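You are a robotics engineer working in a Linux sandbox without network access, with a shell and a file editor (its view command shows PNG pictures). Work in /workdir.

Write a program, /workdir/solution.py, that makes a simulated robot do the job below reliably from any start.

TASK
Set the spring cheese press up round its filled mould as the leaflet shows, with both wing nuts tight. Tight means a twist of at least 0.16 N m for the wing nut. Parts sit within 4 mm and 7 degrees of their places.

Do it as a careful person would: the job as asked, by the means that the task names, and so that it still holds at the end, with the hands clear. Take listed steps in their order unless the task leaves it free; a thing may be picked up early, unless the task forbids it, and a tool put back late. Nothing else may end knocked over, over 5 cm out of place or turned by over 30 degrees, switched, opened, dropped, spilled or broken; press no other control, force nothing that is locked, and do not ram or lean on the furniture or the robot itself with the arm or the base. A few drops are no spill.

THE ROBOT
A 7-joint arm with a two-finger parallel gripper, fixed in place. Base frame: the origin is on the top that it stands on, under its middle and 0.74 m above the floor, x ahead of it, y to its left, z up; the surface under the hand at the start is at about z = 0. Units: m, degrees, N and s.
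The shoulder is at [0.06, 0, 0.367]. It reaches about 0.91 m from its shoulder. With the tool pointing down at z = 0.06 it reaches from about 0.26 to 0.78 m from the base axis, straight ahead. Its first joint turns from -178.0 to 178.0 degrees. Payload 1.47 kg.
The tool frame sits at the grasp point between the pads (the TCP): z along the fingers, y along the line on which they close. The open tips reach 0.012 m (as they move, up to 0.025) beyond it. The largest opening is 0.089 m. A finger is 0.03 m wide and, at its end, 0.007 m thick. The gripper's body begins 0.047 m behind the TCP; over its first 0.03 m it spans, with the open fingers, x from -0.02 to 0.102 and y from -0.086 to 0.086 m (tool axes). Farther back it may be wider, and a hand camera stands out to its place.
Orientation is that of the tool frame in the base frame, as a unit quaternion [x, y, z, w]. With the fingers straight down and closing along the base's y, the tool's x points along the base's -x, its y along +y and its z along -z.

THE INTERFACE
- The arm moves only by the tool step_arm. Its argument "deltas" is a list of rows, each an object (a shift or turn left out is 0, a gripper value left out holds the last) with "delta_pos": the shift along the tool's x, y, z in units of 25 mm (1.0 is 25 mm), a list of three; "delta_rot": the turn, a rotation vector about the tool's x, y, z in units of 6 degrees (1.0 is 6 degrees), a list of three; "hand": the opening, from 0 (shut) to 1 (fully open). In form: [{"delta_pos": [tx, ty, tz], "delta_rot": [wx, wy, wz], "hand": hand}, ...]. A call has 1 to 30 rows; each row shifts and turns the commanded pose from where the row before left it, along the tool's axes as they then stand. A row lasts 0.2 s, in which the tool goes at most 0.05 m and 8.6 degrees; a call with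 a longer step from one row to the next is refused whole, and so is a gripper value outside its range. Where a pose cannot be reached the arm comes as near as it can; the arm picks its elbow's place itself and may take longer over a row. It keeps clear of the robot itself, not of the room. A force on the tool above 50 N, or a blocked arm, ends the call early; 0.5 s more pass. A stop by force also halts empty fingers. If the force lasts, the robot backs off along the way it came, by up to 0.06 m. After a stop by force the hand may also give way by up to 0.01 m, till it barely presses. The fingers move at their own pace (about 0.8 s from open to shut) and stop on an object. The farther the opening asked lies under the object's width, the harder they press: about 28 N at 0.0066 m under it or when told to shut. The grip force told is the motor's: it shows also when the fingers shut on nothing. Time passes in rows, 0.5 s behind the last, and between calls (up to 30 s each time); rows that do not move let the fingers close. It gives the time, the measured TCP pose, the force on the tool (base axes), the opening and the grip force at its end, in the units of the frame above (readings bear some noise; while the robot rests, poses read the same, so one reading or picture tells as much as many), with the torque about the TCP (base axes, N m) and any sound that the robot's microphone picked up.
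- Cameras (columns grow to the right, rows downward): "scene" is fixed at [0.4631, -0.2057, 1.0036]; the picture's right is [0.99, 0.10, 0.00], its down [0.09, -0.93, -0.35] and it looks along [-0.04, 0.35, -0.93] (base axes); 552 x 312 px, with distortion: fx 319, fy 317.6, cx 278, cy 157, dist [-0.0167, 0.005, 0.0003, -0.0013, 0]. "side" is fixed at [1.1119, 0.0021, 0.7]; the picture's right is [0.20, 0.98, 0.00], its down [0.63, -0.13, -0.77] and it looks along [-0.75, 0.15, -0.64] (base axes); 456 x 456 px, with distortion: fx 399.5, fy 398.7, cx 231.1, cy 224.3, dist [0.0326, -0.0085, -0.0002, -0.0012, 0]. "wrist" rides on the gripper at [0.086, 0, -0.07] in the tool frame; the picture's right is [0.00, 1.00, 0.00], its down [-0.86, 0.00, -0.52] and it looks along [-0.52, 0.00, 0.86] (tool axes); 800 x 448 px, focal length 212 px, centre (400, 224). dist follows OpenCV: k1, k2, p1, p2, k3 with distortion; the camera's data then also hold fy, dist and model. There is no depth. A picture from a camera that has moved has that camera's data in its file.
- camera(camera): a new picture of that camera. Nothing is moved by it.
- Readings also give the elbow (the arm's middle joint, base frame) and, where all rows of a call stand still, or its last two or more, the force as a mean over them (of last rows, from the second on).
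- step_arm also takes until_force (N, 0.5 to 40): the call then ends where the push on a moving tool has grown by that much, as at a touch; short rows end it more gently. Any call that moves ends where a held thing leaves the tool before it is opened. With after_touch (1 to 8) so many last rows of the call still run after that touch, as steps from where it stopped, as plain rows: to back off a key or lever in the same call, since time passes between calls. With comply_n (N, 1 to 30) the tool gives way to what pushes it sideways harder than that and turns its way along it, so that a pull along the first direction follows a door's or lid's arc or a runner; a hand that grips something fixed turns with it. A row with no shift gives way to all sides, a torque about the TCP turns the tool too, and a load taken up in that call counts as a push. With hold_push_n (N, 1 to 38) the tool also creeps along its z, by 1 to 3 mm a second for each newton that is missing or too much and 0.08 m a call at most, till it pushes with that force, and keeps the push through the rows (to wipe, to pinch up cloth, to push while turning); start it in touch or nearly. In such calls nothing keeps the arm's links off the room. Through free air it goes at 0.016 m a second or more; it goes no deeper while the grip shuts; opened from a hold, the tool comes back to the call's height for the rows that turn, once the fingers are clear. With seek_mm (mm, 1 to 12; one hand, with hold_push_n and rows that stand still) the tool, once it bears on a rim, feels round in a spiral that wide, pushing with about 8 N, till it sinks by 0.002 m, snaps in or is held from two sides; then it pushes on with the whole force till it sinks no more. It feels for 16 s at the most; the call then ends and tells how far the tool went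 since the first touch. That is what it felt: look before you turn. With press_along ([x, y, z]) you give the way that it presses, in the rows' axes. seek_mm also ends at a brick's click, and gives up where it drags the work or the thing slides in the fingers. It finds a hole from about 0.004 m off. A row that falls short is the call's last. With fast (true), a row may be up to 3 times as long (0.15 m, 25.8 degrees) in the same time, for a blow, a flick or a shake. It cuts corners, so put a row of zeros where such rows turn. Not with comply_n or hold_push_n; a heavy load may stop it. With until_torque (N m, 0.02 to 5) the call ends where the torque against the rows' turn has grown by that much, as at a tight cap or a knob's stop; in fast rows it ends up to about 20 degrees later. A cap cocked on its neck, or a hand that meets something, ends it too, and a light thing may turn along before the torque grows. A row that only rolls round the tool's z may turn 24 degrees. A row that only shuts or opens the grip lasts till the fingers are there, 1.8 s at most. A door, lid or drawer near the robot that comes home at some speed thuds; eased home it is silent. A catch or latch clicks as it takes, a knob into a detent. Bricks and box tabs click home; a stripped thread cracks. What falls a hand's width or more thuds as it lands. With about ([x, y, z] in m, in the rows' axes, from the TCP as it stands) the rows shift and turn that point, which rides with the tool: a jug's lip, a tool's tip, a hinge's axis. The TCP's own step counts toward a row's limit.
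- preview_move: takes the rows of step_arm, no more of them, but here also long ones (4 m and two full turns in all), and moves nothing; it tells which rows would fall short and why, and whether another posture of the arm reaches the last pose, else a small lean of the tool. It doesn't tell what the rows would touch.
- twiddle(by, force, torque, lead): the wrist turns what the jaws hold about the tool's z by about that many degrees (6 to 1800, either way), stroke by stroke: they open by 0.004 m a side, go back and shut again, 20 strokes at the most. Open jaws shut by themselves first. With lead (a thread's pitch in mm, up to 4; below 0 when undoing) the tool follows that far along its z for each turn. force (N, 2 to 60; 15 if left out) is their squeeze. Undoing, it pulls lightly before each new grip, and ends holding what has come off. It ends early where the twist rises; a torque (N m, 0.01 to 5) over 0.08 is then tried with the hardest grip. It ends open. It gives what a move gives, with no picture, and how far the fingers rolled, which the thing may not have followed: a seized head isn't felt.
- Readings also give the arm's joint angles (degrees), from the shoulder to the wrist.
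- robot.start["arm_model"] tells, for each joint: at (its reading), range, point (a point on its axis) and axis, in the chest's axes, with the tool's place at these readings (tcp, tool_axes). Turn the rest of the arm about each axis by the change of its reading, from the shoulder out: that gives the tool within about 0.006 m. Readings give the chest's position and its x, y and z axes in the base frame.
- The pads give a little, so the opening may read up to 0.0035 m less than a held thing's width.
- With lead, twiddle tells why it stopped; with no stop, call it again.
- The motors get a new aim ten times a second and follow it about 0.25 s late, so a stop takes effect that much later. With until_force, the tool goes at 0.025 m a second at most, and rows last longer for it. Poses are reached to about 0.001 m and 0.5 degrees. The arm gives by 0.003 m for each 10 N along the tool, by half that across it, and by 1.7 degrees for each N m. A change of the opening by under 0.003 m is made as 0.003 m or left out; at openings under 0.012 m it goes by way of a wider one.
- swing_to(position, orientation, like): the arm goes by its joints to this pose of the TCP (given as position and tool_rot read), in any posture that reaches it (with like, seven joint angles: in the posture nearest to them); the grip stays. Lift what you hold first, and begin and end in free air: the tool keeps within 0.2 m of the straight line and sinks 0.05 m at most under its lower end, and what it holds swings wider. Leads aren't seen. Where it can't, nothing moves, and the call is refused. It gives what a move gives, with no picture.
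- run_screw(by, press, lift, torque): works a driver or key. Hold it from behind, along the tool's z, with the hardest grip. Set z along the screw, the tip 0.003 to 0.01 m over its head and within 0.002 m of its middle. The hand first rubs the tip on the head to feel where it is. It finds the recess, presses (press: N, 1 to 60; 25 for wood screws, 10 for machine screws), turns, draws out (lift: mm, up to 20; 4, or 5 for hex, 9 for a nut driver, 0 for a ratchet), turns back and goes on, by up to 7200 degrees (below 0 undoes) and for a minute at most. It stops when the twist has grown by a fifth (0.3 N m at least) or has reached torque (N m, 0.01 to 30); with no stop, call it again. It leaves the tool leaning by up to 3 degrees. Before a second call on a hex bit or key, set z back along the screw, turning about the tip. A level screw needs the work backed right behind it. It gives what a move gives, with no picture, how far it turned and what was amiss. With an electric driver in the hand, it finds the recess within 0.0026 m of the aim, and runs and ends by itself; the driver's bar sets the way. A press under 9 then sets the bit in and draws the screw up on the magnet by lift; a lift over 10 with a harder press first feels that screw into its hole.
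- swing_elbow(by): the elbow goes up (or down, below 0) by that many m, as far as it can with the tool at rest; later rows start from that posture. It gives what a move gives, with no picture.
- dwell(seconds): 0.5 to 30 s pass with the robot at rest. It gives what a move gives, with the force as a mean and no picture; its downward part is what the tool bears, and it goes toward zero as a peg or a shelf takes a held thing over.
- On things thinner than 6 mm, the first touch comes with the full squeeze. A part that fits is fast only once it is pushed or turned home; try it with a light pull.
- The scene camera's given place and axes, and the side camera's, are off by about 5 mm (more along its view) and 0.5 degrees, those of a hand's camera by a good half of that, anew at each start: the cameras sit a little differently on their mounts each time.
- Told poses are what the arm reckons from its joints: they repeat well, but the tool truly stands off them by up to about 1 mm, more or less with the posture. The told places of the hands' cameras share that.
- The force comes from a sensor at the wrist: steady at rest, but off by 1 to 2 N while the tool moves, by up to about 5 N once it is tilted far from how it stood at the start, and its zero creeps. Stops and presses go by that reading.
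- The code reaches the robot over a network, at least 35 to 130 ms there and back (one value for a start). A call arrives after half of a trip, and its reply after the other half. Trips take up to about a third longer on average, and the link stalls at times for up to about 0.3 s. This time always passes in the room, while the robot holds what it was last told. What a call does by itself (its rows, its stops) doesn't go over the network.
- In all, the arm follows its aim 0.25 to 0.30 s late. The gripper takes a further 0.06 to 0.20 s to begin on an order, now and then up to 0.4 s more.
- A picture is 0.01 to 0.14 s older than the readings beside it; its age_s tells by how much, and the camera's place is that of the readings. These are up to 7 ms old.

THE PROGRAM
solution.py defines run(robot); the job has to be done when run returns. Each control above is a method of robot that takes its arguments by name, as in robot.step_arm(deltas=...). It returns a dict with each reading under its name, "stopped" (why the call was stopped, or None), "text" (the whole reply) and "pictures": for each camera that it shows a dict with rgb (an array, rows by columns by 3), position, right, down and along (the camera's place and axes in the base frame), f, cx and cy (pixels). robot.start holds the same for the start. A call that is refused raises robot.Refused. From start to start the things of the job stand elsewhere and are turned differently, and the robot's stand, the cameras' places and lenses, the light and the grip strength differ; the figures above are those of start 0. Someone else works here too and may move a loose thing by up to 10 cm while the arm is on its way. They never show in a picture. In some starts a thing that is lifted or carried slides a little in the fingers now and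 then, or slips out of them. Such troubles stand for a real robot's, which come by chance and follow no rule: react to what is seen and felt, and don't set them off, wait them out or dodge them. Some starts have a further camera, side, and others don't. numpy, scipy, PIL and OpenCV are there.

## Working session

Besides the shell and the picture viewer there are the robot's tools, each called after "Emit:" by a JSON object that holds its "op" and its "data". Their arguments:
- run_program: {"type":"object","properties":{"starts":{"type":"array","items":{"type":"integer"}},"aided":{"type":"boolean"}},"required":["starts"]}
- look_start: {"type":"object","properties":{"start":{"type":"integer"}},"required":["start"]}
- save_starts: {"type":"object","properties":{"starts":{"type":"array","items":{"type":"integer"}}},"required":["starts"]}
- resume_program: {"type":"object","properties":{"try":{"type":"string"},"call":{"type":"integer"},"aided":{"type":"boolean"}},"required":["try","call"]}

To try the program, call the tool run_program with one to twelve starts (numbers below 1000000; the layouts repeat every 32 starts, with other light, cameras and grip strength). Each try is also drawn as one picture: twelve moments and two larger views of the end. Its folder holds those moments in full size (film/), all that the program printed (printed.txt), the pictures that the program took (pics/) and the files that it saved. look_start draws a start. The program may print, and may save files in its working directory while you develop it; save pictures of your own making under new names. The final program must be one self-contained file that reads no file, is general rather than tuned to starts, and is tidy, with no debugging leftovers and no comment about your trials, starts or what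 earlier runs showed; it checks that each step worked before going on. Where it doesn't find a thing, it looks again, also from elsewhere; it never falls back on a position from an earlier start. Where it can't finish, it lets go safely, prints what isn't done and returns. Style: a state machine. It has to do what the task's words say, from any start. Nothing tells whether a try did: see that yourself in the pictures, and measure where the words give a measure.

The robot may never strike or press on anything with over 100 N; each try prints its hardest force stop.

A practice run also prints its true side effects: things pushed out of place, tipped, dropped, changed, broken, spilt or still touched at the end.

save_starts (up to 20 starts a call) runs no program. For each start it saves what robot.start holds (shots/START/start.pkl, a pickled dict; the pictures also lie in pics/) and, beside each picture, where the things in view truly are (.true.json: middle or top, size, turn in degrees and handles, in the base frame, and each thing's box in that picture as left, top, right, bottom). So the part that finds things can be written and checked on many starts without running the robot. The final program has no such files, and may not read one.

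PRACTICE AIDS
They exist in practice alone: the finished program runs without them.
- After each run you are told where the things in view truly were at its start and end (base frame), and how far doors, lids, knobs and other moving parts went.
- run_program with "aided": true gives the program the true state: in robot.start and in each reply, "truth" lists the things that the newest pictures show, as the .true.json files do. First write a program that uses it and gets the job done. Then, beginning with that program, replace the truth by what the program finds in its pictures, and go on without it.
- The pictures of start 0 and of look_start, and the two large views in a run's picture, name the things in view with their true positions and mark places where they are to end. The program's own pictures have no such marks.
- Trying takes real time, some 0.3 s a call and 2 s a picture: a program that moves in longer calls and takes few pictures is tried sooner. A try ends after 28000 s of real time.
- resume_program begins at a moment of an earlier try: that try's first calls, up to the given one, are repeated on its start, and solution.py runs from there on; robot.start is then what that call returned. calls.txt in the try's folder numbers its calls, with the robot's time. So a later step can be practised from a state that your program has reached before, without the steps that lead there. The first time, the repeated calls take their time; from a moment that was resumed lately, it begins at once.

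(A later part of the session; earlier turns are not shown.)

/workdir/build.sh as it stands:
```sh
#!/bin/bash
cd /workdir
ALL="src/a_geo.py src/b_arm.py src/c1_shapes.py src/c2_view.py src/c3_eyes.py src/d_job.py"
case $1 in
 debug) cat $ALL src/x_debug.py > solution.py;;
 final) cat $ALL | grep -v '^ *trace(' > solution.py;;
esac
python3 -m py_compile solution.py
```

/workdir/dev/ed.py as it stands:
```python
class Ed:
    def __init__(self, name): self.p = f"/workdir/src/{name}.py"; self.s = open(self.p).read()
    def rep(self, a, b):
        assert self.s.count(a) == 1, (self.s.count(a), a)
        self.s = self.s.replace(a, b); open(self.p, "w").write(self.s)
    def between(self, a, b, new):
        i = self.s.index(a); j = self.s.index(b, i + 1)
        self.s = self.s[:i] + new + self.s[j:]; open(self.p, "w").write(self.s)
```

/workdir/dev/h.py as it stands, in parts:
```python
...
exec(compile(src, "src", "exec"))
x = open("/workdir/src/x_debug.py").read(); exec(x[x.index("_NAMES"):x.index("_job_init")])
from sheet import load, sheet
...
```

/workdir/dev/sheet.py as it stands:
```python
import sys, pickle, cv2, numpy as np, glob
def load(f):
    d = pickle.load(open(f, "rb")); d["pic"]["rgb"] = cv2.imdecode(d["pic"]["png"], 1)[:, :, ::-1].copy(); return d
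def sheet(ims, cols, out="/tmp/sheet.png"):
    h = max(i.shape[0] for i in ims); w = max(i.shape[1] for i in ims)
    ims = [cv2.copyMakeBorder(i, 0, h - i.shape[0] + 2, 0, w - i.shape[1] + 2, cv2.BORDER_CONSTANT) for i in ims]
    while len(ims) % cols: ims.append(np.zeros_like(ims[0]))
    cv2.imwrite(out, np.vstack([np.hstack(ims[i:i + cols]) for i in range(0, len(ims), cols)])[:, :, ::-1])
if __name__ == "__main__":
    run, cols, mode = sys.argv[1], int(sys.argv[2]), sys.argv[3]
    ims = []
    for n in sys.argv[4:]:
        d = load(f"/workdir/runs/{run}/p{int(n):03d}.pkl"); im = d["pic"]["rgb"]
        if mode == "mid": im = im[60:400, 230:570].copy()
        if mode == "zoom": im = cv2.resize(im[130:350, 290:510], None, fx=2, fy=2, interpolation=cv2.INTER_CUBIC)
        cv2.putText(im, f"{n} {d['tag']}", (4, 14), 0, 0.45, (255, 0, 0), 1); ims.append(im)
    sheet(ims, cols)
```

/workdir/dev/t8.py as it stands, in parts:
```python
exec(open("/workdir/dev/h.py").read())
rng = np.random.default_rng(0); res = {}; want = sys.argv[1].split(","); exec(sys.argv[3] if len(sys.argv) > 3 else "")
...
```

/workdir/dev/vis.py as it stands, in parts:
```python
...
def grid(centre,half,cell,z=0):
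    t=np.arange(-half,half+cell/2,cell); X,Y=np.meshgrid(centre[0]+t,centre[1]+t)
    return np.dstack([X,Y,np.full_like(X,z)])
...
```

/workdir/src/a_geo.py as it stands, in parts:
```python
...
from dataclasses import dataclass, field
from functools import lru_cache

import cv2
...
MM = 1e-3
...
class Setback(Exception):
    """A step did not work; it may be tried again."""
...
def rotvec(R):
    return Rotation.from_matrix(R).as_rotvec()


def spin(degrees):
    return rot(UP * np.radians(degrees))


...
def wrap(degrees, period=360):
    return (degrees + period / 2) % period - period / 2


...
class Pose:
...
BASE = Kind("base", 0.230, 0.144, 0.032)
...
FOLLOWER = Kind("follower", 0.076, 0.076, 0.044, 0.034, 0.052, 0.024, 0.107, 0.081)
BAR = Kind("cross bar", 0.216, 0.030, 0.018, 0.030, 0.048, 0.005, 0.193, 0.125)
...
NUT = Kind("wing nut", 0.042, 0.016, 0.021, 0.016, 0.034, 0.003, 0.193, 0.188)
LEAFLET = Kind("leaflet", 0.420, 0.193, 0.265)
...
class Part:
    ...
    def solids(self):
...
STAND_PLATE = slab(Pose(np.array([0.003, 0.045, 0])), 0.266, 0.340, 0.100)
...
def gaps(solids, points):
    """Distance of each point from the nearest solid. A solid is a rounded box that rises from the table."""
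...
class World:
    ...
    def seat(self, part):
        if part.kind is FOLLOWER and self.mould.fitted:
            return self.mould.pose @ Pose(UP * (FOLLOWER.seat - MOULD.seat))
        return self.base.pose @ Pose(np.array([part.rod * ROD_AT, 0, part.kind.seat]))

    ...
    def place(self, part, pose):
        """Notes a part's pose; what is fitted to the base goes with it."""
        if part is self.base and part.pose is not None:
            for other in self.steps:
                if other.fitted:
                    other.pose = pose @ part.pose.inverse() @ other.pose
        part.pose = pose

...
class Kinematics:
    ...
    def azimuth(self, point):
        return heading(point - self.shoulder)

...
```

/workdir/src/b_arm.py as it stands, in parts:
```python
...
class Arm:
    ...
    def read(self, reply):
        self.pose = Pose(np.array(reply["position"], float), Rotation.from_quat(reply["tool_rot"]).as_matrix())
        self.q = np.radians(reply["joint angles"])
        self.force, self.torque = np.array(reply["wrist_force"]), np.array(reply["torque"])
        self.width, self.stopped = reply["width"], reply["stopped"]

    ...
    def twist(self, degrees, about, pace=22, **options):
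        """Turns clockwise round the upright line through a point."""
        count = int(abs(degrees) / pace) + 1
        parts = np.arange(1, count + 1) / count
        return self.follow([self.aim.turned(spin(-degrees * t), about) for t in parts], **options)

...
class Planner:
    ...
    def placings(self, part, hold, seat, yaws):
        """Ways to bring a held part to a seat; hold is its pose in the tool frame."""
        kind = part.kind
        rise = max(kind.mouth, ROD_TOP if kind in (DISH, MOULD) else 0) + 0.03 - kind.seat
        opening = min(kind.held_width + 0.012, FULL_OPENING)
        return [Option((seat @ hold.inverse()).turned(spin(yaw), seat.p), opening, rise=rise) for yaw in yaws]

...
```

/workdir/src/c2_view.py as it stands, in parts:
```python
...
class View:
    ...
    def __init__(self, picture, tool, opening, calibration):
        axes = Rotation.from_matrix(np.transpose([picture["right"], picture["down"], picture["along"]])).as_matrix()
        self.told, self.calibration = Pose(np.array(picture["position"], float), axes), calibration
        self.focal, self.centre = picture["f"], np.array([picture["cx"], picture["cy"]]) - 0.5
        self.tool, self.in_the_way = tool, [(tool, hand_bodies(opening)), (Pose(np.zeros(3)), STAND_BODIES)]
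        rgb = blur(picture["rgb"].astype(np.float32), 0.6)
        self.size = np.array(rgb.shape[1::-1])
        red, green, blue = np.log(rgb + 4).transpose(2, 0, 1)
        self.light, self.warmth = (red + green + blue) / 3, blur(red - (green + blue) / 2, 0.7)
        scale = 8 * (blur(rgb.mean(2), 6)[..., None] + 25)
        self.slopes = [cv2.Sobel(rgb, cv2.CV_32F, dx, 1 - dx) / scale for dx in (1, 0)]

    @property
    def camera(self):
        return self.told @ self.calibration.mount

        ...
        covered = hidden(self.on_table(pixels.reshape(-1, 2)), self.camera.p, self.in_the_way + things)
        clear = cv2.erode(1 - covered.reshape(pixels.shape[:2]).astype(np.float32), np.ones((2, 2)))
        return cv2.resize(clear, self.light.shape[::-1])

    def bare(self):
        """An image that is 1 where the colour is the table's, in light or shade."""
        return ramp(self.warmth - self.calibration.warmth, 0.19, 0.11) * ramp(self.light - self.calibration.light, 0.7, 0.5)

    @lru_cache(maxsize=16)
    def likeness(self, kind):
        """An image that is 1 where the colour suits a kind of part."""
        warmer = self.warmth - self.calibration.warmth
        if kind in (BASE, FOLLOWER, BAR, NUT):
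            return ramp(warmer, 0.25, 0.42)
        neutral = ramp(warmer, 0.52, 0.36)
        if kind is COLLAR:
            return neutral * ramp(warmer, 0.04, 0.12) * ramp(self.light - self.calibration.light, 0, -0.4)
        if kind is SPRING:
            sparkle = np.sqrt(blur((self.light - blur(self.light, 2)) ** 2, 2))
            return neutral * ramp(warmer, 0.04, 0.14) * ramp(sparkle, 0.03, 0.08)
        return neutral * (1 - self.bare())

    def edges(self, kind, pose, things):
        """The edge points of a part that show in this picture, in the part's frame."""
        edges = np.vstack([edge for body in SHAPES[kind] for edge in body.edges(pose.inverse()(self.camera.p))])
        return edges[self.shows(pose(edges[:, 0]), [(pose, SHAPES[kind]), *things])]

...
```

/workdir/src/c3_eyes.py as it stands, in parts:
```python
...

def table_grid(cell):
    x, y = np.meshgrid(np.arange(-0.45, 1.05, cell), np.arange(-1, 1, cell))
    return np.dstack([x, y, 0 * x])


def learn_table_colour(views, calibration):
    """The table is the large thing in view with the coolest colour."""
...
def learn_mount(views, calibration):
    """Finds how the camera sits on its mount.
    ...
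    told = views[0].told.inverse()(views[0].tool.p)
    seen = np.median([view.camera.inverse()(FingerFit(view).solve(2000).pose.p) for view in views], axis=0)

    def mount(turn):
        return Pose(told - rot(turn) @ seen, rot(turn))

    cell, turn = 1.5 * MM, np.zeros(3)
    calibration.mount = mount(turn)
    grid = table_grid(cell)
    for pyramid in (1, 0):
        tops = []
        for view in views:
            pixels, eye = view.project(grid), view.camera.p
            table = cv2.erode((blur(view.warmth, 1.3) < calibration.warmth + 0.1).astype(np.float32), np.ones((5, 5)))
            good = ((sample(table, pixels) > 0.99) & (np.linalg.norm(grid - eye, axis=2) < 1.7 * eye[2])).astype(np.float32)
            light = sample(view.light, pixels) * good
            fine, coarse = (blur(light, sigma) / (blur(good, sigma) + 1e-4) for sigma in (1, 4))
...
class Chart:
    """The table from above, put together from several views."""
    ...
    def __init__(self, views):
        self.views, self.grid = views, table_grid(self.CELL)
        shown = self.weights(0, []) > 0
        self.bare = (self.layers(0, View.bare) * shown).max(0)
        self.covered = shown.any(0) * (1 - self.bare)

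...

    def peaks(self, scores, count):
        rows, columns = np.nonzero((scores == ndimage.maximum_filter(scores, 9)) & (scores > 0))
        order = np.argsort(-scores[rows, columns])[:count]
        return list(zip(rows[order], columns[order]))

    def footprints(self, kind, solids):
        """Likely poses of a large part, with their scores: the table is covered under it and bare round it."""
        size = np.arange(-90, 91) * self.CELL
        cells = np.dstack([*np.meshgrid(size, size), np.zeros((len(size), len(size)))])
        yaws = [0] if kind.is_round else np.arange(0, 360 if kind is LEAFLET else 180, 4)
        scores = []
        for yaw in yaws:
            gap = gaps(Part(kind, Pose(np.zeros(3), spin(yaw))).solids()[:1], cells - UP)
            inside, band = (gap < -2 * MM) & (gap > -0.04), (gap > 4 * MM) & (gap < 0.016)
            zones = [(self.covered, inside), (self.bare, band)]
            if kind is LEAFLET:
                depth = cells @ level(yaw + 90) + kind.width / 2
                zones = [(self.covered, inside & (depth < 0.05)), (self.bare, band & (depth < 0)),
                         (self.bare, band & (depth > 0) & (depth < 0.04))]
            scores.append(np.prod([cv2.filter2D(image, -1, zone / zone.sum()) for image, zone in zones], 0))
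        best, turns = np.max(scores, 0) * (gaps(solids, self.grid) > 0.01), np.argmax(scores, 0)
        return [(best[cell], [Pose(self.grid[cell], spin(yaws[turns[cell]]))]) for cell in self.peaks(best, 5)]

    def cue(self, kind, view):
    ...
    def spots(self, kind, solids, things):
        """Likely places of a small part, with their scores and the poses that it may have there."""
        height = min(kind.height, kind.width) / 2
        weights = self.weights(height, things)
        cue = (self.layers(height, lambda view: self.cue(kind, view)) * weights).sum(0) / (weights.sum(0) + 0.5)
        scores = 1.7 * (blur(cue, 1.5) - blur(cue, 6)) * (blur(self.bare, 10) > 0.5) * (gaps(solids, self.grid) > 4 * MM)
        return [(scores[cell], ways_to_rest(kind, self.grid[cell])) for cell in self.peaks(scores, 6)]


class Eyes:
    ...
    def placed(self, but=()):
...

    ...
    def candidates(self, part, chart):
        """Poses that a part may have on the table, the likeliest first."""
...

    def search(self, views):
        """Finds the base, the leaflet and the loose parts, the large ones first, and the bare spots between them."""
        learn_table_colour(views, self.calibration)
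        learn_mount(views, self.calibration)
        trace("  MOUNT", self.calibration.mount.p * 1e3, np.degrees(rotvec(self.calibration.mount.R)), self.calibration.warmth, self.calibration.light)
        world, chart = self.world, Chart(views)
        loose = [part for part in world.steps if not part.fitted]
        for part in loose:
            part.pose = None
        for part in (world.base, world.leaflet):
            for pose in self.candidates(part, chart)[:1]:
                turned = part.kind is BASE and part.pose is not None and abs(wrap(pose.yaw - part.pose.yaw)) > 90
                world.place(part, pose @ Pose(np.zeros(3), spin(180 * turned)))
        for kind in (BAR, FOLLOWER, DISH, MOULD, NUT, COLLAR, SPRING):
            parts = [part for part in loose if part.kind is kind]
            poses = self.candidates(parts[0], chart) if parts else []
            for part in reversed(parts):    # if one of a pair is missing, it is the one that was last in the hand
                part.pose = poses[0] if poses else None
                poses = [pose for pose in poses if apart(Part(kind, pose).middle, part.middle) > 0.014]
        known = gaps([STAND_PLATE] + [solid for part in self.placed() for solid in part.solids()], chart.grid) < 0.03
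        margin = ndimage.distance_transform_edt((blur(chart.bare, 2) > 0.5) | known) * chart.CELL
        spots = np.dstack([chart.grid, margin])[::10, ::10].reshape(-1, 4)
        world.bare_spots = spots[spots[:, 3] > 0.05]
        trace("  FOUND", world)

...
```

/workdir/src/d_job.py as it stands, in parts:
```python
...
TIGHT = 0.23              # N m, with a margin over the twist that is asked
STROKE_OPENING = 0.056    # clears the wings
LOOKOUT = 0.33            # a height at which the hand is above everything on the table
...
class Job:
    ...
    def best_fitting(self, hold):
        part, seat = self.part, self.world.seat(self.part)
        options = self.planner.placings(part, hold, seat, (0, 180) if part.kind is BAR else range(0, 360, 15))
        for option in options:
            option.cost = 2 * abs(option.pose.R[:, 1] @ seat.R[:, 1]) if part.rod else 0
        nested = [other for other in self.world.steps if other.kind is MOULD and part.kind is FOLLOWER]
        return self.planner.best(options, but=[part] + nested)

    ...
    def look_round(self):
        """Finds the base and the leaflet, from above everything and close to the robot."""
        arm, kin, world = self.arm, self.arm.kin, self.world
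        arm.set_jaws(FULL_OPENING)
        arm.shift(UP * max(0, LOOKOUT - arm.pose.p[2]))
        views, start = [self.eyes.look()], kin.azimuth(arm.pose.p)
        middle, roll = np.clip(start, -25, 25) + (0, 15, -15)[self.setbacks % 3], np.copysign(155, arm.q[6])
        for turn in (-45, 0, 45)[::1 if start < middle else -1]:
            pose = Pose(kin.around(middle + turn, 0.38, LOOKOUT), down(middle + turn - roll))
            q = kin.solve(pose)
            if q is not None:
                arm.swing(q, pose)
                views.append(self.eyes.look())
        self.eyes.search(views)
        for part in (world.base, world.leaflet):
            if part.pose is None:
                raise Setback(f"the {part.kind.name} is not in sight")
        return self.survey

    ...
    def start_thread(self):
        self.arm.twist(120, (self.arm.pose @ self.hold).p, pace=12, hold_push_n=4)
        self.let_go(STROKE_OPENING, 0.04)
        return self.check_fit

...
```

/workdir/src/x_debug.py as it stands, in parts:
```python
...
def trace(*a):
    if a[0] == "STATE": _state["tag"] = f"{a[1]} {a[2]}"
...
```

```bash
cd /workdir && for s in 14 15 19; do echo == $s; grep -B6 "SETBACK the arm was stopped\|SETBACK the hand did not" runs/021_start$s/log.txt | cut -c1-250; done; grep -m1 -B22 "no clear way" runs/021_start19/log.txt | cut -c1-250
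```

```text
== 14
  356.0 follow p [0.3607 0.4287 0.0312] e [-0.4  0.2  0.4] [ 0.   0.2 -0.1] F [ 0.2  0.3 -0.4] T [-0.05  0.02  0.01] w 0.0315 [ 55  41   0 114   1  25  69]   [('until_force', 8)]
  357.2 set_jaws p [0.3607 0.4288 0.0313] e [-0.4  0.3  0.5] [ 0.1  0.2 -0.1] F [ 0.   0.4 -0.2] T [-0.07  0.    0.01] w 0.0144 [ 55  41   0 114   1  25  69]   
  358.2 follow p [0.3606 0.4285 0.0558] e [-0.5 -0.  -0. ] [ 0.   0.2 -0.1] F [ 0.   0.3 -0.7] T [-0.06  0.    0.01] w 0.0144 [ 55  37   0 115   1  28  69]   
STATE carry spring
  359.5 follow p [0.3611 0.4288 0.1397] e [ 0.   0.3 -0.2] [ 0.   0.2 -0.1] F [-0.1  0.3 -0.8] T [-0.06 -0.02  0.01] w 0.0144 [ 55  26   0 116   1  38  69]   
  361.0 swing p [0.3283 0.3927 0.1912] e [0. 0. 0.] [0. 0. 0.] F [-0.1  1.2  1.2] T [-0.16 -0.01  0.01] w 0.003 [ 54  12   2 126   0  41  39] the held thing left the tool; the commanded pose is now the measured o  
SETBACK the arm was stopped on its way
== 15
  70.2 follow p [0.2217 0.1356 0.0672] e [-0.   0.4  0.2] [-0.1  0.1  0. ] F [ 0.2 -0.1  0.3] T [ 0.05  0.02 -0.02] w 0.0244 [ 41   8   0 163  -3  30  -2]   [('until_force', 8)]
  PIC 12 
  FIT drip dish q 0.63 err [ 0.2 -0.3  0. ] yaw 0.0 lean 0/0
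  72.2 follow p [0.2222 0.1355 0.0375] e [0.2 0.2 0.5] [-0.1  0.1  0. ] F [ 0.3 -0.5  0.3] T [ 0.09  0.02 -0.03] w 0.0239 [ 41  16   0 161  -4  23  -1]   [('until_force', 8)]
  73.5 set_jaws p [0.2223 0.1353 0.0373] e [0.3 0.  0.3] [-0.2  0.1  0. ] F [ 0.6 -0.7  0.4] T [ 0.01 -0.04 -0.02] w 0.0048 [ 41  16   0 161  -4  23   0]   
  74.8 follow p [0.2219 0.135  0.0618] e [0. 0. 0.] [0. 0. 0.] F [ 0.1 -0.4  0.1] T [ 0.08  0.01 -0.03] w 0.0 [ 40   9   0 162  -3  28  -1] stopped in row 2: the held thing left the tool; the commanded pose is   
SETBACK the hand did not get there
--
  FIT mould q 0.78 err [ 0.2 -0.1  0.5] yaw 0.0 lean 0/0
  164.0 follow p [0.2146 0.3509 0.0534] e [ 0.4  0.  -0.2] [0. 0. 0.] F [ 0.2 -0.1  0.4] T [ 0.02  0.03 -0.01] w 0.0888 [ 66  22   0 146   0  12   6]   [('until_force', 8)]
  165.3 set_jaws p [0.2145 0.3505 0.0534] e [ 0.3 -0.4 -0.2] [0.  0.2 0. ] F [-0.3 -0.3  1.1] T [0.22 0.18 0.  ] w 0.0839 [ 66  22   0 146   0  12   6]   
  166.3 follow p [0.2136 0.351  0.0785] e [-0.6  0.1 -0.1] [0. 0. 0.] F [ 0.1 -0.1 -4.2] T [ 0.01  0.   -0.01] w 0.0839 [ 66  17   0 146   0  16   6]   
STATE carry mould
  168.1 swing p [0.2332 0.3955 0.208 ] e [0. 0. 0.] [0. 0. 0.] F [0.  0.1 0.1] T [-0.01  0.   -0.01] w 0.0715 [ 65   3   2 135   0  42   6] the held thing left the tool; the commanded pose is now the measured o  
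SETBACK the arm was stopped on its way
== 19
  489.5 follow p [0.226  0.3491 0.2364] e [-0.3  0.1  0.1] [-0.1 -0.  -0.2] F [ 0.   0.1 -0.3] T [ 0.   -0.01 -0.01] w 0.0159 [ 63  -8   2 142   1  46  89]   [('until_force', 8)]
  PIC 68 
  HAND wing nut q 0.66 err [ 1.4  0.1 -0.5] yaw -0.1 lean 0/0
  FIT base q 0.66 err [ 1.7 -0.  -0.1] yaw -0.0 lean 0/0
  490.7 follow p [0.2262 0.3492 0.2253] e [ 0.  -0.1 -0.1] [-0.1 -0.  -0.2] F [ 0.2  0.1 -0.4] T [-0.01  0.   -0.01] w 0.0159 [ 62  -7   2 143   1  44  89]   [('until_force', 8)]
STATE enter wing nut
  491.5 follow p [0.2261 0.3492 0.2242] e [-0.1 -0.1 -0.2] [-0.1 -0.  -0.2] F [ 0.   0.1 -0.5] T [-0.01 -0.01 -0.02] w 0.0159 [ 62  -7   2 143   1  44  89]   
  494.1 follow p [0.2263 0.3493 0.2161] e [0.1 0.  0.7] [-0.1 -0.  -0.2] F [ 0.3 -0.5  0.9] T [-0.01  0.01 -0.01] w 0.0159 [ 62  -6   2 144   1  42  89]   [('until_force', 7)]
LOWER 0 0 [0.2267 0.3502 0.1877] [ 0.3 -0.5  0.9]
STATE start_thread wing nut
  496.9 follow p [0.2263 0.3523 0.2098] e [0. 0. 0.] [0. 0. 0.] F [-5.2 -6.6 16.2] T [-0.09  0.04  0.02] w 0.0152 [-18 -31  82 141  40  51 176]   [('hold_push_n', 4)]
  498.9 set_jaws p [0.2265 0.3525 0.2097] e [ 0.2  0.2 -0.1] [ 0.  -0.1  0. ] F [ 0.1  0.  -0.1] T [ 0.    0.   -0.01] w 0.0555 [-18 -30  82 141  40  50 176]   
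  499.9 follow p [0.2262 0.3509 0.2394] e [ -0.1  -1.4 -10.4] [-0.3  0.1 -0. ] F [-0.1  0.2 -0.2] T [-0.02 -0.03 -0.02] w 0.0555 [-14 -34  75 139  39  57 175]   
STATE check_fit wing nut
  PIC 69 
  FIT base q 0.73 err [ 1.1 -0.3 -0.1] yaw 0.6 lean 0/0
  FIT wing nut q 0.61 err [ 1.9  0.1 -1. ] yaw -0.0 lean 1/0
STATE note_fit wing nut
STATE choose wing nut
STATE tighten wing nut
STATE run_down wing nut
  500.9 set_jaws p [0.2261 0.3509 0.2391] e [ -0.2  -1.4 -10.7] [-0.3  0.2 -0. ] F [-0.1  0.  -0.1] T [ 0.01 -0.03 -0.02] w 0.0555 [-14 -34  75 139  39  57 175]   
SETBACK there is no clear way for the arm
```

```bash
cd /workdir && sed -i 's/x.index("_NAMES")/x.index("_NAMES = ")/' dev/h.py && python3 /tmp/mem.py
```

```text
import (93, 93)
views (189, 190)
cal (367, 195) 1.787705421447754
chart (367, 249) 2.2219786643981934
foot (564, 213) 4.970839738845825
search (741, 283) 25.23365545272827
```

```bash
cd /workdir && python3 - <<'E'
import sys; sys.path.insert(0,'/workdir/dev')
from ed import Ed
c=Ed('c3_eyes')
c.rep('''def table_grid(cell):
    x, y = np.meshgrid(np.arange(-0.45, 1.05, cell), np.arange(-1, 1, cell))
    return np.dstack([x, y, 0 * x])
''','''def table_grid(views, reach, cell):
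    """Points of the table, up to a reach beyond the places of the views."""
    places = np.array([view.camera.p[:2] for view in views])
    x, y = np.meshgrid(*(np.arange(low - reach, high + reach, cell) for low, high in zip(places.min(0), places.max(0))))
    return np.dstack([x, y, 0 * x])
''')
c.rep("grid = table_grid(cell)","grid = table_grid(views, 0.35, cell)")
c.rep("views, table_grid(self.CELL)","views, table_grid(views, 0.6, self.CELL)")
c.rep('''    def peaks(self, scores, count):''','''    def gaps(self, solids):
        return np.array([gaps(solids, row) for row in self.grid])

    def peaks(self, scores, count):''')
c.rep('''        yaws = [0] if kind.is_round else np.arange(0, 360 if kind is LEAFLET else 180, 4)
        scores = []
        for yaw in yaws:
''','''        best, yaws = np.zeros((2, *self.bare.shape))
        for yaw in [0] if kind.is_round else range(0, 360 if kind is LEAFLET else 180, 4):
''')
c.rep('''            scores.append(np.prod([cv2.filter2D(image, -1, zone / zone.sum()) for image, zone in zones], 0))
        best, turns = np.max(scores, 0) * (gaps(solids, self.grid) > 0.01), np.argmax(scores, 0)
        return [(best[cell], [Pose(self.grid[cell], spin(yaws[turns[cell]]))]) for cell in self.peaks(best, 5)]
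''','''            scores = np.prod([cv2.filter2D(image, -1, zone / zone.sum()) for image, zone in zones], 0)
            best, yaws = np.maximum(best, scores), np.where(scores > best, yaw, yaws)
        best *= self.gaps(solids) > 0.01
        return [(best[cell], [Pose(self.grid[cell], spin(yaws[cell]))]) for cell in self.peaks(best, 5)]
''')
c.rep("(gaps(solids, self.grid) > 4 * MM)","(self.gaps(solids) > 4 * MM)")
c.rep("gaps([STAND_PLATE] + [solid for part in self.placed() for solid in part.solids()], chart.grid) < 0.03","chart.gaps([STAND_PLATE] + [solid for part in self.placed() for solid in part.solids()]) < 0.03")
c.between("    def search(self, views):","        for kind in (BAR, FOLLOWER",'''    def get_bearings(self, views):
        """Learns the camera and finds the base and the leaflet. Returns the chart of the views."""
        learn_table_colour(views, self.calibration)
        learn_mount(views, self.calibration)
        trace("  MOUNT", self.calibration.mount.p * 1e3, np.degrees(rotvec(self.calibration.mount.R)), self.calibration.warmth, self.calibration.light)
        world, chart = self.world, Chart(views)
        for part in (world.base, world.leaflet):
            for pose in self.candidates(part, chart)[:1]:
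                turned = part.kind is BASE and part.pose is not None and abs(wrap(pose.yaw - part.pose.yaw)) > 90
                world.place(part, pose @ Pose(np.zeros(3), spin(180 * turned)))
        return chart

    def search(self, views):
        """Finds the loose parts, the large ones first, and the bare spots between them."""
        world = self.world
        loose = [part for part in world.steps if not part.fitted]
        for part in loose:
            part.pose = None
        chart = self.get_bearings(views)
''')
v=Ed('c2_view')
v.rep('''    @lru_cache(maxsize=16)
    def likeness(self, kind):
''','''    def colour_match(self, kind):
''')
v.rep('''for dx in (1, 0)]
''','''for dx in (1, 0)]
        self.likenesses = {}
''')
v.rep('''    def edges(self, kind, pose, things):''','''    def likeness(self, kind):
        if kind not in self.likenesses:
            self.likenesses[kind] = self.colour_match(kind)
        return self.likenesses[kind]

    def edges(self, kind, pose, things):''')
a=Ed('a_geo'); a.rep("from functools import lru_cache\n","")
d=Ed('d_job')
d.rep('''        self.eyes.search(views)
        for part in (world.base''','''        self.eyes.get_bearings(views)
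        trace("  FOUND", world)
        for part in (world.base''')
d.rep('''        options = self.planner.placings(part, hold, seat, (0, 180) if part.kind is BAR else range(0, 360, 15))
''','''        options = self.planner.placings(part, hold, seat, (0, 180) if part.kind is BAR else range(0, 360, 15))
        if part.kind is NUT:    # the wrist alone has to start the thread
            options = [option for option in options
                       if option.pose.lean > 165 and wrap(self.arm.kin.azimuth(seat.p) - option.pose.yaw) < 155 - FIRST_TURN]
''')
d.rep("self.arm.twist(120, (self","self.arm.twist(FIRST_TURN, (self")
d.rep("STROKE_OPENING = 0.056 ","FIRST_TURN = 120          # degrees, with which a nut takes the thread\nSTROKE_OPENING = 0.056 ")
E
python3 /tmp/mem.py; grep -h -A14 "MOUNT" runs/021_start18/log.txt | cut -c1-150 | grep -v CANDI; grep -v "follow \|set_jaws\|swing\|SNUG\|PIC" runs/021_start18/log.txt | grep "HAND\|FIT base\|LOWER\|align" | sed -n 20,100p | cut -c1-120
```

```text
import (93, 93)
views (190, 190)
cal (264, 195) 0.8500289916992188
chart (264, 227) 1.2601385116577148
foot (264, 229) 3.7915375232696533
search (323, 311) 21.830350399017334
  MOUNT [-4.1452  1.3403 -1.6381] [ 0.2118 -0.4022 -0.0486] -0.06499999999999961 4.633929
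  FOUND 
    base err [-0.8 -0.1 -0.1] yaw -0.3 lean 0/0
    leaflet err [7.1 0.9 0. ] yaw -1.9 lean 0/0
    drip dish err [-2.7  3.1  0. ] yaw 0.0 lean 0/0
    mould err [-0.3  1.   0. ] yaw 0.0 lean 0/0
--
  MOUNT [-4.2384  1.7002 -1.6911] [ 0.1031 -0.0656 -0.0723] -0.07499999999999962 4.6576266
  FOUND 
    base err [ 0.5  0.8 -0.1] yaw 0.0 lean 0/0
    leaflet err [2.7 1.4 0.3] yaw -0.4 lean 0/0
    drip dish err [ 0.9  3.1 -0.1] yaw 0.0 lean 0/0
    mould err [0.1 2.  0.1] yaw 0.0 lean 0/0
LOWER 0 0 [0.4503 0.1316 0.1009] [ 0.4 -0.3 -0.7]
  FIT base q 0.53 err [ 0.4  1.5 -0.2] yaw -0.0 lean 0/0
STATE align cross bar
  HAND cross bar q 0.69 err [0.1 1.  0.2] yaw 0.1 lean 0/0
  FIT base q 0.68 err [ 1.1  1.9 -0.2] yaw -0.0 lean 0/0
  HAND cross bar q 0.68 err [ 0.1  0.8 -0.6] yaw 0.1 lean 0/0
  FIT base q 0.59 err [ 0.9  1.7 -0.2] yaw -0.1 lean 0/0
LOWER 0 0 [0.4505 0.1314 0.1911] [ 0.   0.1 -1.3]
LOWER 1.3 0.0 [0.4531 0.1324 0.1925] [ 0.5 -0.2 -0.2]
LOWER 1.3 180.0 [0.4487 0.131  0.1865] [ 0.4  0.3 -1.4]
  FIT base q 0.62 err [ 0.7  1.6 -0.2] yaw 0.1 lean 0/0
STATE align spring
  HAND spring q 0.47 err [-0.1 -0.7 -1.7] yaw 0.0 lean 1/0
  FIT base q 0.56 err [ 0.8  2.1 -0.1] yaw 0.2 lean 0/0
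  HAND spring q 0.48 err [ 0.5 -1.5 -1.7] yaw 0.0 lean 0/1
  FIT base q 0.52 err [ 0.5  1.6 -0. ] yaw 0.3 lean 0/0
LOWER 0 0 [0.5391 0.1326 0.1915] [0.1 0.2 0.4]
LOWER 1.3 0.0 [0.5376 0.1333 0.1913] [0.1 0.1 0.5]
LOWER 1.3 180.0 [0.5387 0.1309 0.1914] [-0.2  0.2  0.1]
LOWER 1.3 240.0 [0.5399 0.1314 0.1914] [0.1 0.1 0.2]
LOWER 1.3 60.0 [0.5375 0.1334 0.1913] [ 0.1 -0.1  0. ]
LOWER 1.3 300.0 [0.5397 0.1328 0.1911] [0.  0.  0.2]
LOWER 1.3 120.0 [0.5369 0.1313 0.1913] [ 0.  -0.2  0.6]
LOWER 2.6 0.0 [0.5387 0.1354 0.1911] [-0.2  0.   0.4]
LOWER 2.6 180.0 [0.5375 0.1292 0.1854] [ 0.   0.1 -0.6]
  FIT base q 0.58 err [ 0.6  1.9 -0. ] yaw 0.2 lean 0/0
STATE align spring
  HAND spring q 0.42 err [-0.9 -0.6 -1. ] yaw 0.0 lean 1/0
  FIT base q 0.40 err [-0.5  1.9 -0.1] yaw 0.1 lean 0/0
  HAND spring q 0.45 err [-0.9 -0.5 -0.7] yaw 0.0 lean 1/1
  FIT base q 0.51 err [-0.9  1.8 -0.1] yaw 0.2 lean 0/0
LOWER 0 0 [0.3612 0.132  0.1914] [-0.3  0.4  0.5]
LOWER 1.3 0.0 [0.3613 0.1322 0.1907] [ 0.3 -0.2 -0.5]
LOWER 1.3 180.0 [0.3613 0.1301 0.1863] [ 0.3  0.4 -0.5]
  FIT base q 0.48 err [-0.3  2.4 -0.1] yaw 0.1 lean 0/0
STATE align collar
  HAND collar q 0.51 err [ 0.3  1.5 -0.7] yaw 0.0 lean 0/0
  FIT base q 0.57 err [ 1.   1.2 -0.2] yaw 0.0 lean 0/0
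  HAND collar q 0.47 err [ 0.1  2.  -0.3] yaw 0.0 lean 0/1
  FIT base q 0.56 err [ 0.9  1.5 -0.2] yaw 0.2 lean 0/0
LOWER 0 0 [0.5387 0.1319 0.186 ] [ 0.1  0.3 -0.4]
  FIT base q 0.60 err [ 1.   1.3 -0.3] yaw 0.1 lean 0/0
STATE align collar
  HAND collar q 0.42 err [ 0.5  0.8 -0.4] yaw 0.0 lean 1/1
  FIT base q 0.50 err [ 0.4  1.7 -0. ] yaw -0.1 lean 0/0
  HAND collar q 0.41 err [-0.1  0.6 -0.9] yaw 0.0 lean 1/1
  FIT base q 0.48 err [ 0.3  1.9 -0.1] yaw -0.0 lean 0/0
LOWER 0 0 [0.3627 0.1315 0.1912] [ 0.  -0.3 -0.1]
LOWER 1.3 0.0 [0.3621 0.1338 0.1925] [-0.1  0.5  0.1]
LOWER 1.3 180.0 [0.3621 0.1306 0.1858] [ 0.   0.5 -0.5]
  FIT base q 0.52 err [ 1.3  0.4 -0.2] yaw 0.5 lean 0/0
STATE align wing nut
  HAND wing nut q 0.58 err [ 0.5 -0.  -1.5] yaw 0.2 lean 0/0
  FIT base q 0.45 err [ 1.   0.6 -0.2] yaw -0.2 lean 0/0
  HAND wing nut q 0.57 err [ 0.5  0.4 -0.6] yaw -0.2 lean 1/0
  FIT base q 0.47 err [ 1.1  0.6 -0.1] yaw -0.5 lean 0/0
LOWER 0 0 [0.5389 0.13   0.1908] [-1.4 -0.2 -1. ]
LOWER 1.3 0.0 [0.5393 0.1315 0.1918] [-0.4  0.3 -0.1]
LOWER 1.3 180.0 [0.5396 0.1275 0.1918] [-0.2  0.2  0.2]
LOWER 1.3 240.0 [0.5402 0.1296 0.1917] [-0.1  0.1  0.1]
LOWER 1.3 60.0 [0.5381 0.1304 0.1875] [ 3.8  1.3 -1.7]
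  FIT base q 0.61 err [ 0.2  1.4 -0.2] yaw 0.1 lean 0/0
STATE align wing nut
  HAND wing nut q 0.50 err [-0.2  0.7 -0.1] yaw 0.1 lean 0/1
  FIT base q 0.51 err [ 0.2  1.9 -0.1] yaw -0.0 lean 0/0
  HAND wing nut q 0.47 err [-0.4  1.1  0.3] yaw -0.1 lean 1/1
  FIT base q 0.47 err [ 0.6  0.7 -0.2] yaw 0.5 lean 0/0
LOWER 0 0 [0.3622 0.1303 0.1884] [-1.1  0.9  2.8]
  FIT base q 0.73 err [ 0.9  1.1 -0.3] yaw 0.3 lean 0/0
  FIT base q 0.63 err [-0.   1.3 -0.2] yaw 0.4 lean 0/0
  FIT base q 0.67 err [ 1.1  2.  -0.1] yaw 0.4 lean 0/0
  FIT base q 0.50 err [ 1.2  2.2 -0.2] yaw 0.5 lean 0/0
  FIT base q 0.59 err [ 0.4  3.1 -0.1] yaw 0.1 lean 0/0
  FIT base q 0.50 err [ 0.8  2.5 -0.2] yaw 0.9 lean 0/0
  FIT base q 0.61 err [ 0.4  2.4 -0.1] yaw -0.4 lean 0/0
  FIT base q 0.49 err [ 1.1  1.8 -0.2] yaw -0.2 lean 0/0
```

```bash
cd /workdir && cat > dev/slips.py <<'E'
import sys, glob, re, pickle, numpy as np
N = {"drip dish": "drip dish", "mould": "filled cheese mould", "follower": "cheese follower", "cross bar": "cross bar", "spring": "press spring", "collar": "thrust collar", "wing nut": "wing nut"}
for f in sorted(glob.glob(f"/workdir/runs/{sys.argv[1]}*/log.txt")):
    L = open(f).read().split("\n"); run = f.split("/")[-2]; pic = 0; tag = ""
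    for i, l in enumerate(L):
        if l.startswith("STATE"): tag = l[6:]
        if l.startswith("  PIC"): pic = int(l.split()[1])
        if l.startswith("SETBACK") and ("slipped" in l or "left the tool" in L[i - 1]):
            name = N[tag.split(" ", 1)[1]]; p = re.search(r"p \[([^\]]*)\]", L[i - 1])
            T = lambda n: [t for t in pickle.load(open(f"/workdir/runs/{run}/p{n:03d}.pkl", "rb"))["truth"] if t["name"] == name]
            before = T(pic); after = []
            for n in range(pic + 1, pic + 7):
                try: after += [t for t in T(n) if not any(np.linalg.norm(np.subtract(t["centre"], o["centre"])) < 0.002 for o in before + after)]
                except FileNotFoundError: pass
            print(run, tag, "hand", p and np.array(p[1].split(), float).round(3), "->", [(t["centre"], t["tilt"]) for t in after[:2]])
E
python3 dev/slips.py 0
```

```text
015_start6 stand_up wing nut hand [ 0.416 -0.418  0.138] -> []
016_start12 align follower hand None -> [([0.139, 0.28, 0.022], 0)]
018_start12 carry follower hand [0.135 0.283 0.192] -> [([0.128, 0.287, 0.022], 0)]
018_start12 pick cross bar hand [0.066 0.531 0.054] -> []
018_start5 carry mould hand [0.242 0.182 0.14 ] -> [([0.238, 0.193, 0.036], 0)]
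018_start5 stand_up wing nut hand [ 0.417 -0.377  0.058] -> [([0.386, -0.34, 0.008], 90)]
020_start4 carry cross bar hand [0.363 0.067 0.14 ] -> [([0.389, 0.067, 0.009], 0)]
020_start9 carry cross bar hand [ 0.124 -0.305  0.14 ] -> []
021_start14 pick cross bar hand [0.368 0.164 0.055] -> []
021_start14 carry spring hand [0.328 0.393 0.191] -> [([0.336, 0.401, 0.014], 0)]
021_start15 pick drip dish hand [0.222 0.135 0.062] -> [([0.182, 0.169, 0.01], 0)]
021_start15 carry mould hand [0.233 0.396 0.208] -> [([0.203, 0.44, 0.036], 0)]
021_start22 pick wing nut hand [ 0.294 -0.711  0.053] -> [([0.094, -0.534, 0.008], 90)]
```

```bash
cd /workdir && grep -B16 -A42 "SETBACK" runs/021_start22/log.txt | grep -v "CANDID" | cut -c1-210; grep -A3 "SETBACK the arm was" runs/021_start15/log.txt | cut -c1-200; grep -A8 "SETBACK the arm was" runs/021_start15/log.txt | grep PIC
```

```text
STATE note_fit wing nut
STATE choose wing nut
STATE plan wing nut
STATE pick wing nut
  442.0 set_jaws p [ 0.312  -0.3259  0.2544] e [ 1.6  0.  -1.3] [ 0.1 -0.1  0. ] F [-0.1  0.1 -0.2] T [-0.03 -0.02  0.03] w 0.0384 [-59  -6   7 136   0  49  63]   
  443.2 swing p [ 0.3161 -0.3323  0.3602] e [-0.7 -0.1  0.2] [-0.2 -0.1 -0.1] F [-0.3  0.2  0.1] T [-0.04 -0.05  0.02] w 0.0384 [-51 -11  -1 123   0  68  63]   
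  444.8 swing p [ 0.1914 -0.3987  0.3598] e [-0.2  0.  -0.2] [-0.  -0.2 -0.2] F [-0.1  0.1 -0.1] T [-0.03 -0.03  0.02] w 0.0384 [-71 -11  -1 123   0  68  24]   
  448.4 swing p [ 0.2941 -0.7103  0.1284] e [-0.3 -0.  -0.2] [ 0.  -0.1 -0. ] F [-0.5 -0.2  0.3] T [ 0.03 -0.08  0.05] w 0.0384 [-100   75   60   63  -79   60   57]   
  PIC 59 
  FIT wing nut q 0.60 err [-0.3 -0.1  0. ] yaw -0.4 lean 90/90
  452.1 follow p [ 0.2941 -0.7104  0.0578] e [-0.4  0.2 -0.8] [-0.1  0.   0. ] F [-0.5 -0.2  0.3] T [ 0.03 -0.08  0.05] w 0.0384 [-97  81  55  59 -81  54  58]   [('until_force', 8)]
  PIC 60 
  FIT wing nut q 0.58 err [-0.7 -0.5  0. ] yaw -0.2 lean 90/90
  454.1 follow p [ 0.294  -0.7109  0.0285] e [-0.1  0.1 -0.1] [-0.1  0.  -0.3] F [-0.5  0.7  1.3] T [ 0.   -0.06  0.04] w 0.0384 [-96  85  55  56 -84  53  58]   [('until_force', 8)]
  455.6 set_jaws p [ 0.2938 -0.7116  0.0298] e [-0.3 -0.6  1.2] [-0.1 -0.  -0.1] F [-0.7  0.4  3.1] T [-0.02 -0.05  0.03] w 0.0196 [-96  85  55  56 -83  53  58]   
  457.2 follow p [ 0.2942 -0.7109  0.0533] e [ 0.1  0.1 -0.3] [-0.1  0.1  0. ] F [-0.2  0.   0. ] T [ 0.01 -0.05  0.03] w 0.0163 [-97  82  56  59 -82  54  58]   
SETBACK the wing nut has slipped
STATE recover wing nut
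  458.3 rest p [ 0.2941 -0.711   0.0532] e [-0.  -0.  -0.4] [-0.1  0.1  0. ] F [-0.3  0.2  0. ] T [-0.03 -0.05  0.04] w 0.0163 [-97  82  56  59 -82  54  58]   
  461.7 follow p [ 0.2942 -0.7107  0.2632] e [0.1 0.3 0.2] [-0.1 -0.1  0.1] F [-0.5  0.3 -0.4] T [-0.05 -0.09  0.05] w 0.0163 [-100   64   65   60  -71   70   51]   
  466.5 swing p [ 0.1029 -0.5259  0.1302] e [1.4 0.1 0.4] [-0.1 -0.1 -0.1] F [-0.6  0.3  0. ] T [-0.04 -0.1   0.05] w 0.0163 [-85  27   5 118 -39  36 107]   
  468.5 follow p [ 0.1016 -0.5257  0.0545] e [ 0.1  0.3 -0.3] [-0.3 -0.  -0.1] F [-0.4  0.3  0.1] T [-0.04 -0.08  0.06] w 0.0163 [-81  37   0 116 -44  28 114]   
  472.1 follow p [ 0.1018 -0.5259  0.0303] e [0. 0. 0.] [0. 0. 0.] F [-0.4  0.3  0.4] T [-0.08 -0.08  0.06] w 0.0163 [-81  41  -1 114 -47  26 116] stopped in row 14: the force on the tool changed by as much as 
  473.4 set_jaws p [ 0.1018 -0.5258  0.0302] e [ 0.   0.1 -0.1] [0. 0. 0.] F [-0.5  0.3  0.3] T [-0.05 -0.08  0.05] w 0.0332 [-81  41  -1 114 -47  26 116]   
  474.8 follow p [ 0.1019 -0.5251  0.1298] e [ 0.1  0.8 -0.5] [ 0.3 -0.1  0.1] F [-0.4  0.6  0.1] T [-0.09 -0.07  0.06] w 0.0332 [-84  26   3 119 -38  35 106]   
STATE survey wing nut
  476.3 set_jaws p [ 0.1022 -0.5264  0.1301] e [ 0.4 -0.5 -0.2] [ 0.2 -0.1  0.1] F [-0.6  0.1  0.4] T [-0.01 -0.11  0.04] w 0.0887 [-83  27   3 118 -38  35 106]   
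  PIC 61 
  479.5 swing p [ 0.1173 -0.3547  0.3105] e [0.3 0.7 0.5] [-0.1  0.1 -0. ] F [ 0.7  0.4 -0.1] T [-0.09  0.07  0.02] w 0.0887 [-83 -20   2 140   0  60  35]   
  PIC 62 
  482.2 swing p [ 0.1651 -0.4169  0.3101] e [0.2 0.  0.1] [0.3 0.2 0.2] F [0.1 0.  0. ] T [-0.02  0.    0.02] w 0.0887 [-76 -21  -3 151  31  26 -54]   
  PIC 63 
  483.9 swing p [ 0.3805 -0.3298  0.3101] e [0.3 0.4 0.1] [ 0.  -0.1  0.1] F [ 0.  -0.4 -0.3] T [ 0.01 -0.03  0.04] w 0.0887 [-46 -15  -2 146  33  25 -55]   
  PIC 64 
  485.5 swing p [ 0.4737 -0.1175  0.3102] e [0.1 0.1 0.2] [-0.1  0.1  0.1] F [ 0.5 -1.6 -1.3] T [ 0.17 -0.05  0.13] w 0.0887 [-18 -21  -1 151  32  26 -54]   
  PIC 65 
  487.2 swing p [ 0.4132 -0.0673  0.3102] e [-0.3  0.6  0.2] [-0.3 -0.   0.2] F [ 0.1  0.3 -0.3] T [-0.06  0.01  0.02] w 0.0887 [-10 -20   0 140   0  60 -85]   
  PIC 66 
  MOUNT [-0.329  -1.1449 -6.3762] [-0.1063  0.1631  0.2531] -0.02499999999999958 4.6192923
  FOUND 
    base err [-0.6 -0.6 -0.2] yaw -0.2 lean 0/0
    leaflet err [ 0.4 -2.4  0.1] yaw -0.3 lean 0/0
    wing nut err [-1.1 -0.6  0. ] yaw 0.2 lean 90/90
STATE choose wing nut
STATE plan wing nut
STATE pick wing nut
  500.9 set_jaws p [ 0.4134 -0.0676  0.3102] e [-0.1  0.3  0.2] [-0.3 -0.   0. ] F [-0.1  0.3 -0.2] T [-0.06 -0.03  0.02] w 0.0541 [-10 -20   0 140   0  60 -85]   
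  502.3 swing p [ 0.4729 -0.0787  0.3604] e [0.4 0.1 0.4] [-0.2  0.  -0.1] F [-0.4  0.2 -0.3] T [-0.04 -0.07  0.01] w 0.0541 [-10 -11  -1 123   0  68 -85]   
  507.0 swing p [ 0.0946 -0.4182  0.3599] e [ 0.8  0.3 -0.1] [-0.  -0.1 -0. ] F [-0.3 -0.1  0.1] T [ 0.01 -0.06  0.02] w 0.0541 [-82 -11  -3 123  -1  68 -44]   
  509.4 swing p [ 0.1039 -0.5443  0.1236] e [ 0.  -0.2  0.1] [-0.  -0.1 -0. ] F [-0.1  0.1 -0.2] T [-0.03 -0.03  0.03] w 0.0541 [-84  31  -1 110   1  38 -45]   
  PIC 67 
  FIT wing nut q 0.43 err [-0.3 -0.9 -0. ] yaw 6.6 lean 90/90
  513.3 follow p [ 0.1056 -0.543   0.054 ] e [-0.   0.   0.5] [ 0.3 -0.1 -0.1] F [ 0.  -0.1  0. ] T [0.   0.   0.02] w 0.0541 [-85  40   0 109   0  31 -51]   [('until_force', 8)]
  PIC 68 
  FIT wing nut q 0.40 err [ 0.  -0.5 -0. ] yaw 7.0 lean 90/90
  515.5 follow p [ 0.1058 -0.5427  0.0243] e [-0.3 -0.1  0.8] [-0.1 -0.3 -0.1] F [-0.1  0.1 -0.2] T [-0.04 -0.02  0.01] w 0.0541 [-85  44   0 108   0  27 -52]   [('until_force', 8)]
SETBACK the arm was stopped on its way
STATE recover mould
  169.3 rest p [0.2332 0.3953 0.2077] e [ 0.  -0.2 -0.3] [0. 0. 0.] F [0.1 0.  0.1] T [ 0.    0.01 -0.01] w 0.0715 [ 65   3   2 135   0  42   6]   
  170.7 follow p [0.2329 0.395  0.2632] e [-0.3 -0.3  0.2] [ 0.1 -0.1  0. ] F [ 0.1  0.1 -0.1] T [-0.02  0.01 -0.01] w 0.0715 [ 64  -3   2 131   0  52   6]   
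  PIC 26 
  PIC 27 
```

```bash
cd /workdir && python3 - <<'E'
import sys; sys.path.insert(0,'/workdir/dev')
from ed import Ed
b=Ed('b_arm'); b.rep('raise Setback("the arm was stopped on its way")','raise Setback(self.stopped)')
d=Ed('d_job'); d.rep('raise Setback("the hand did not get there")','raise Setback(self.arm.stopped or "the hand did not get there")')
d.rep("((1.3, 6), (2.6, 10)) for angle","((1.3, 6), (2.6, 10), (3.9, 14)) for angle")
E
./build.sh debug
```

```text
(no output)
```

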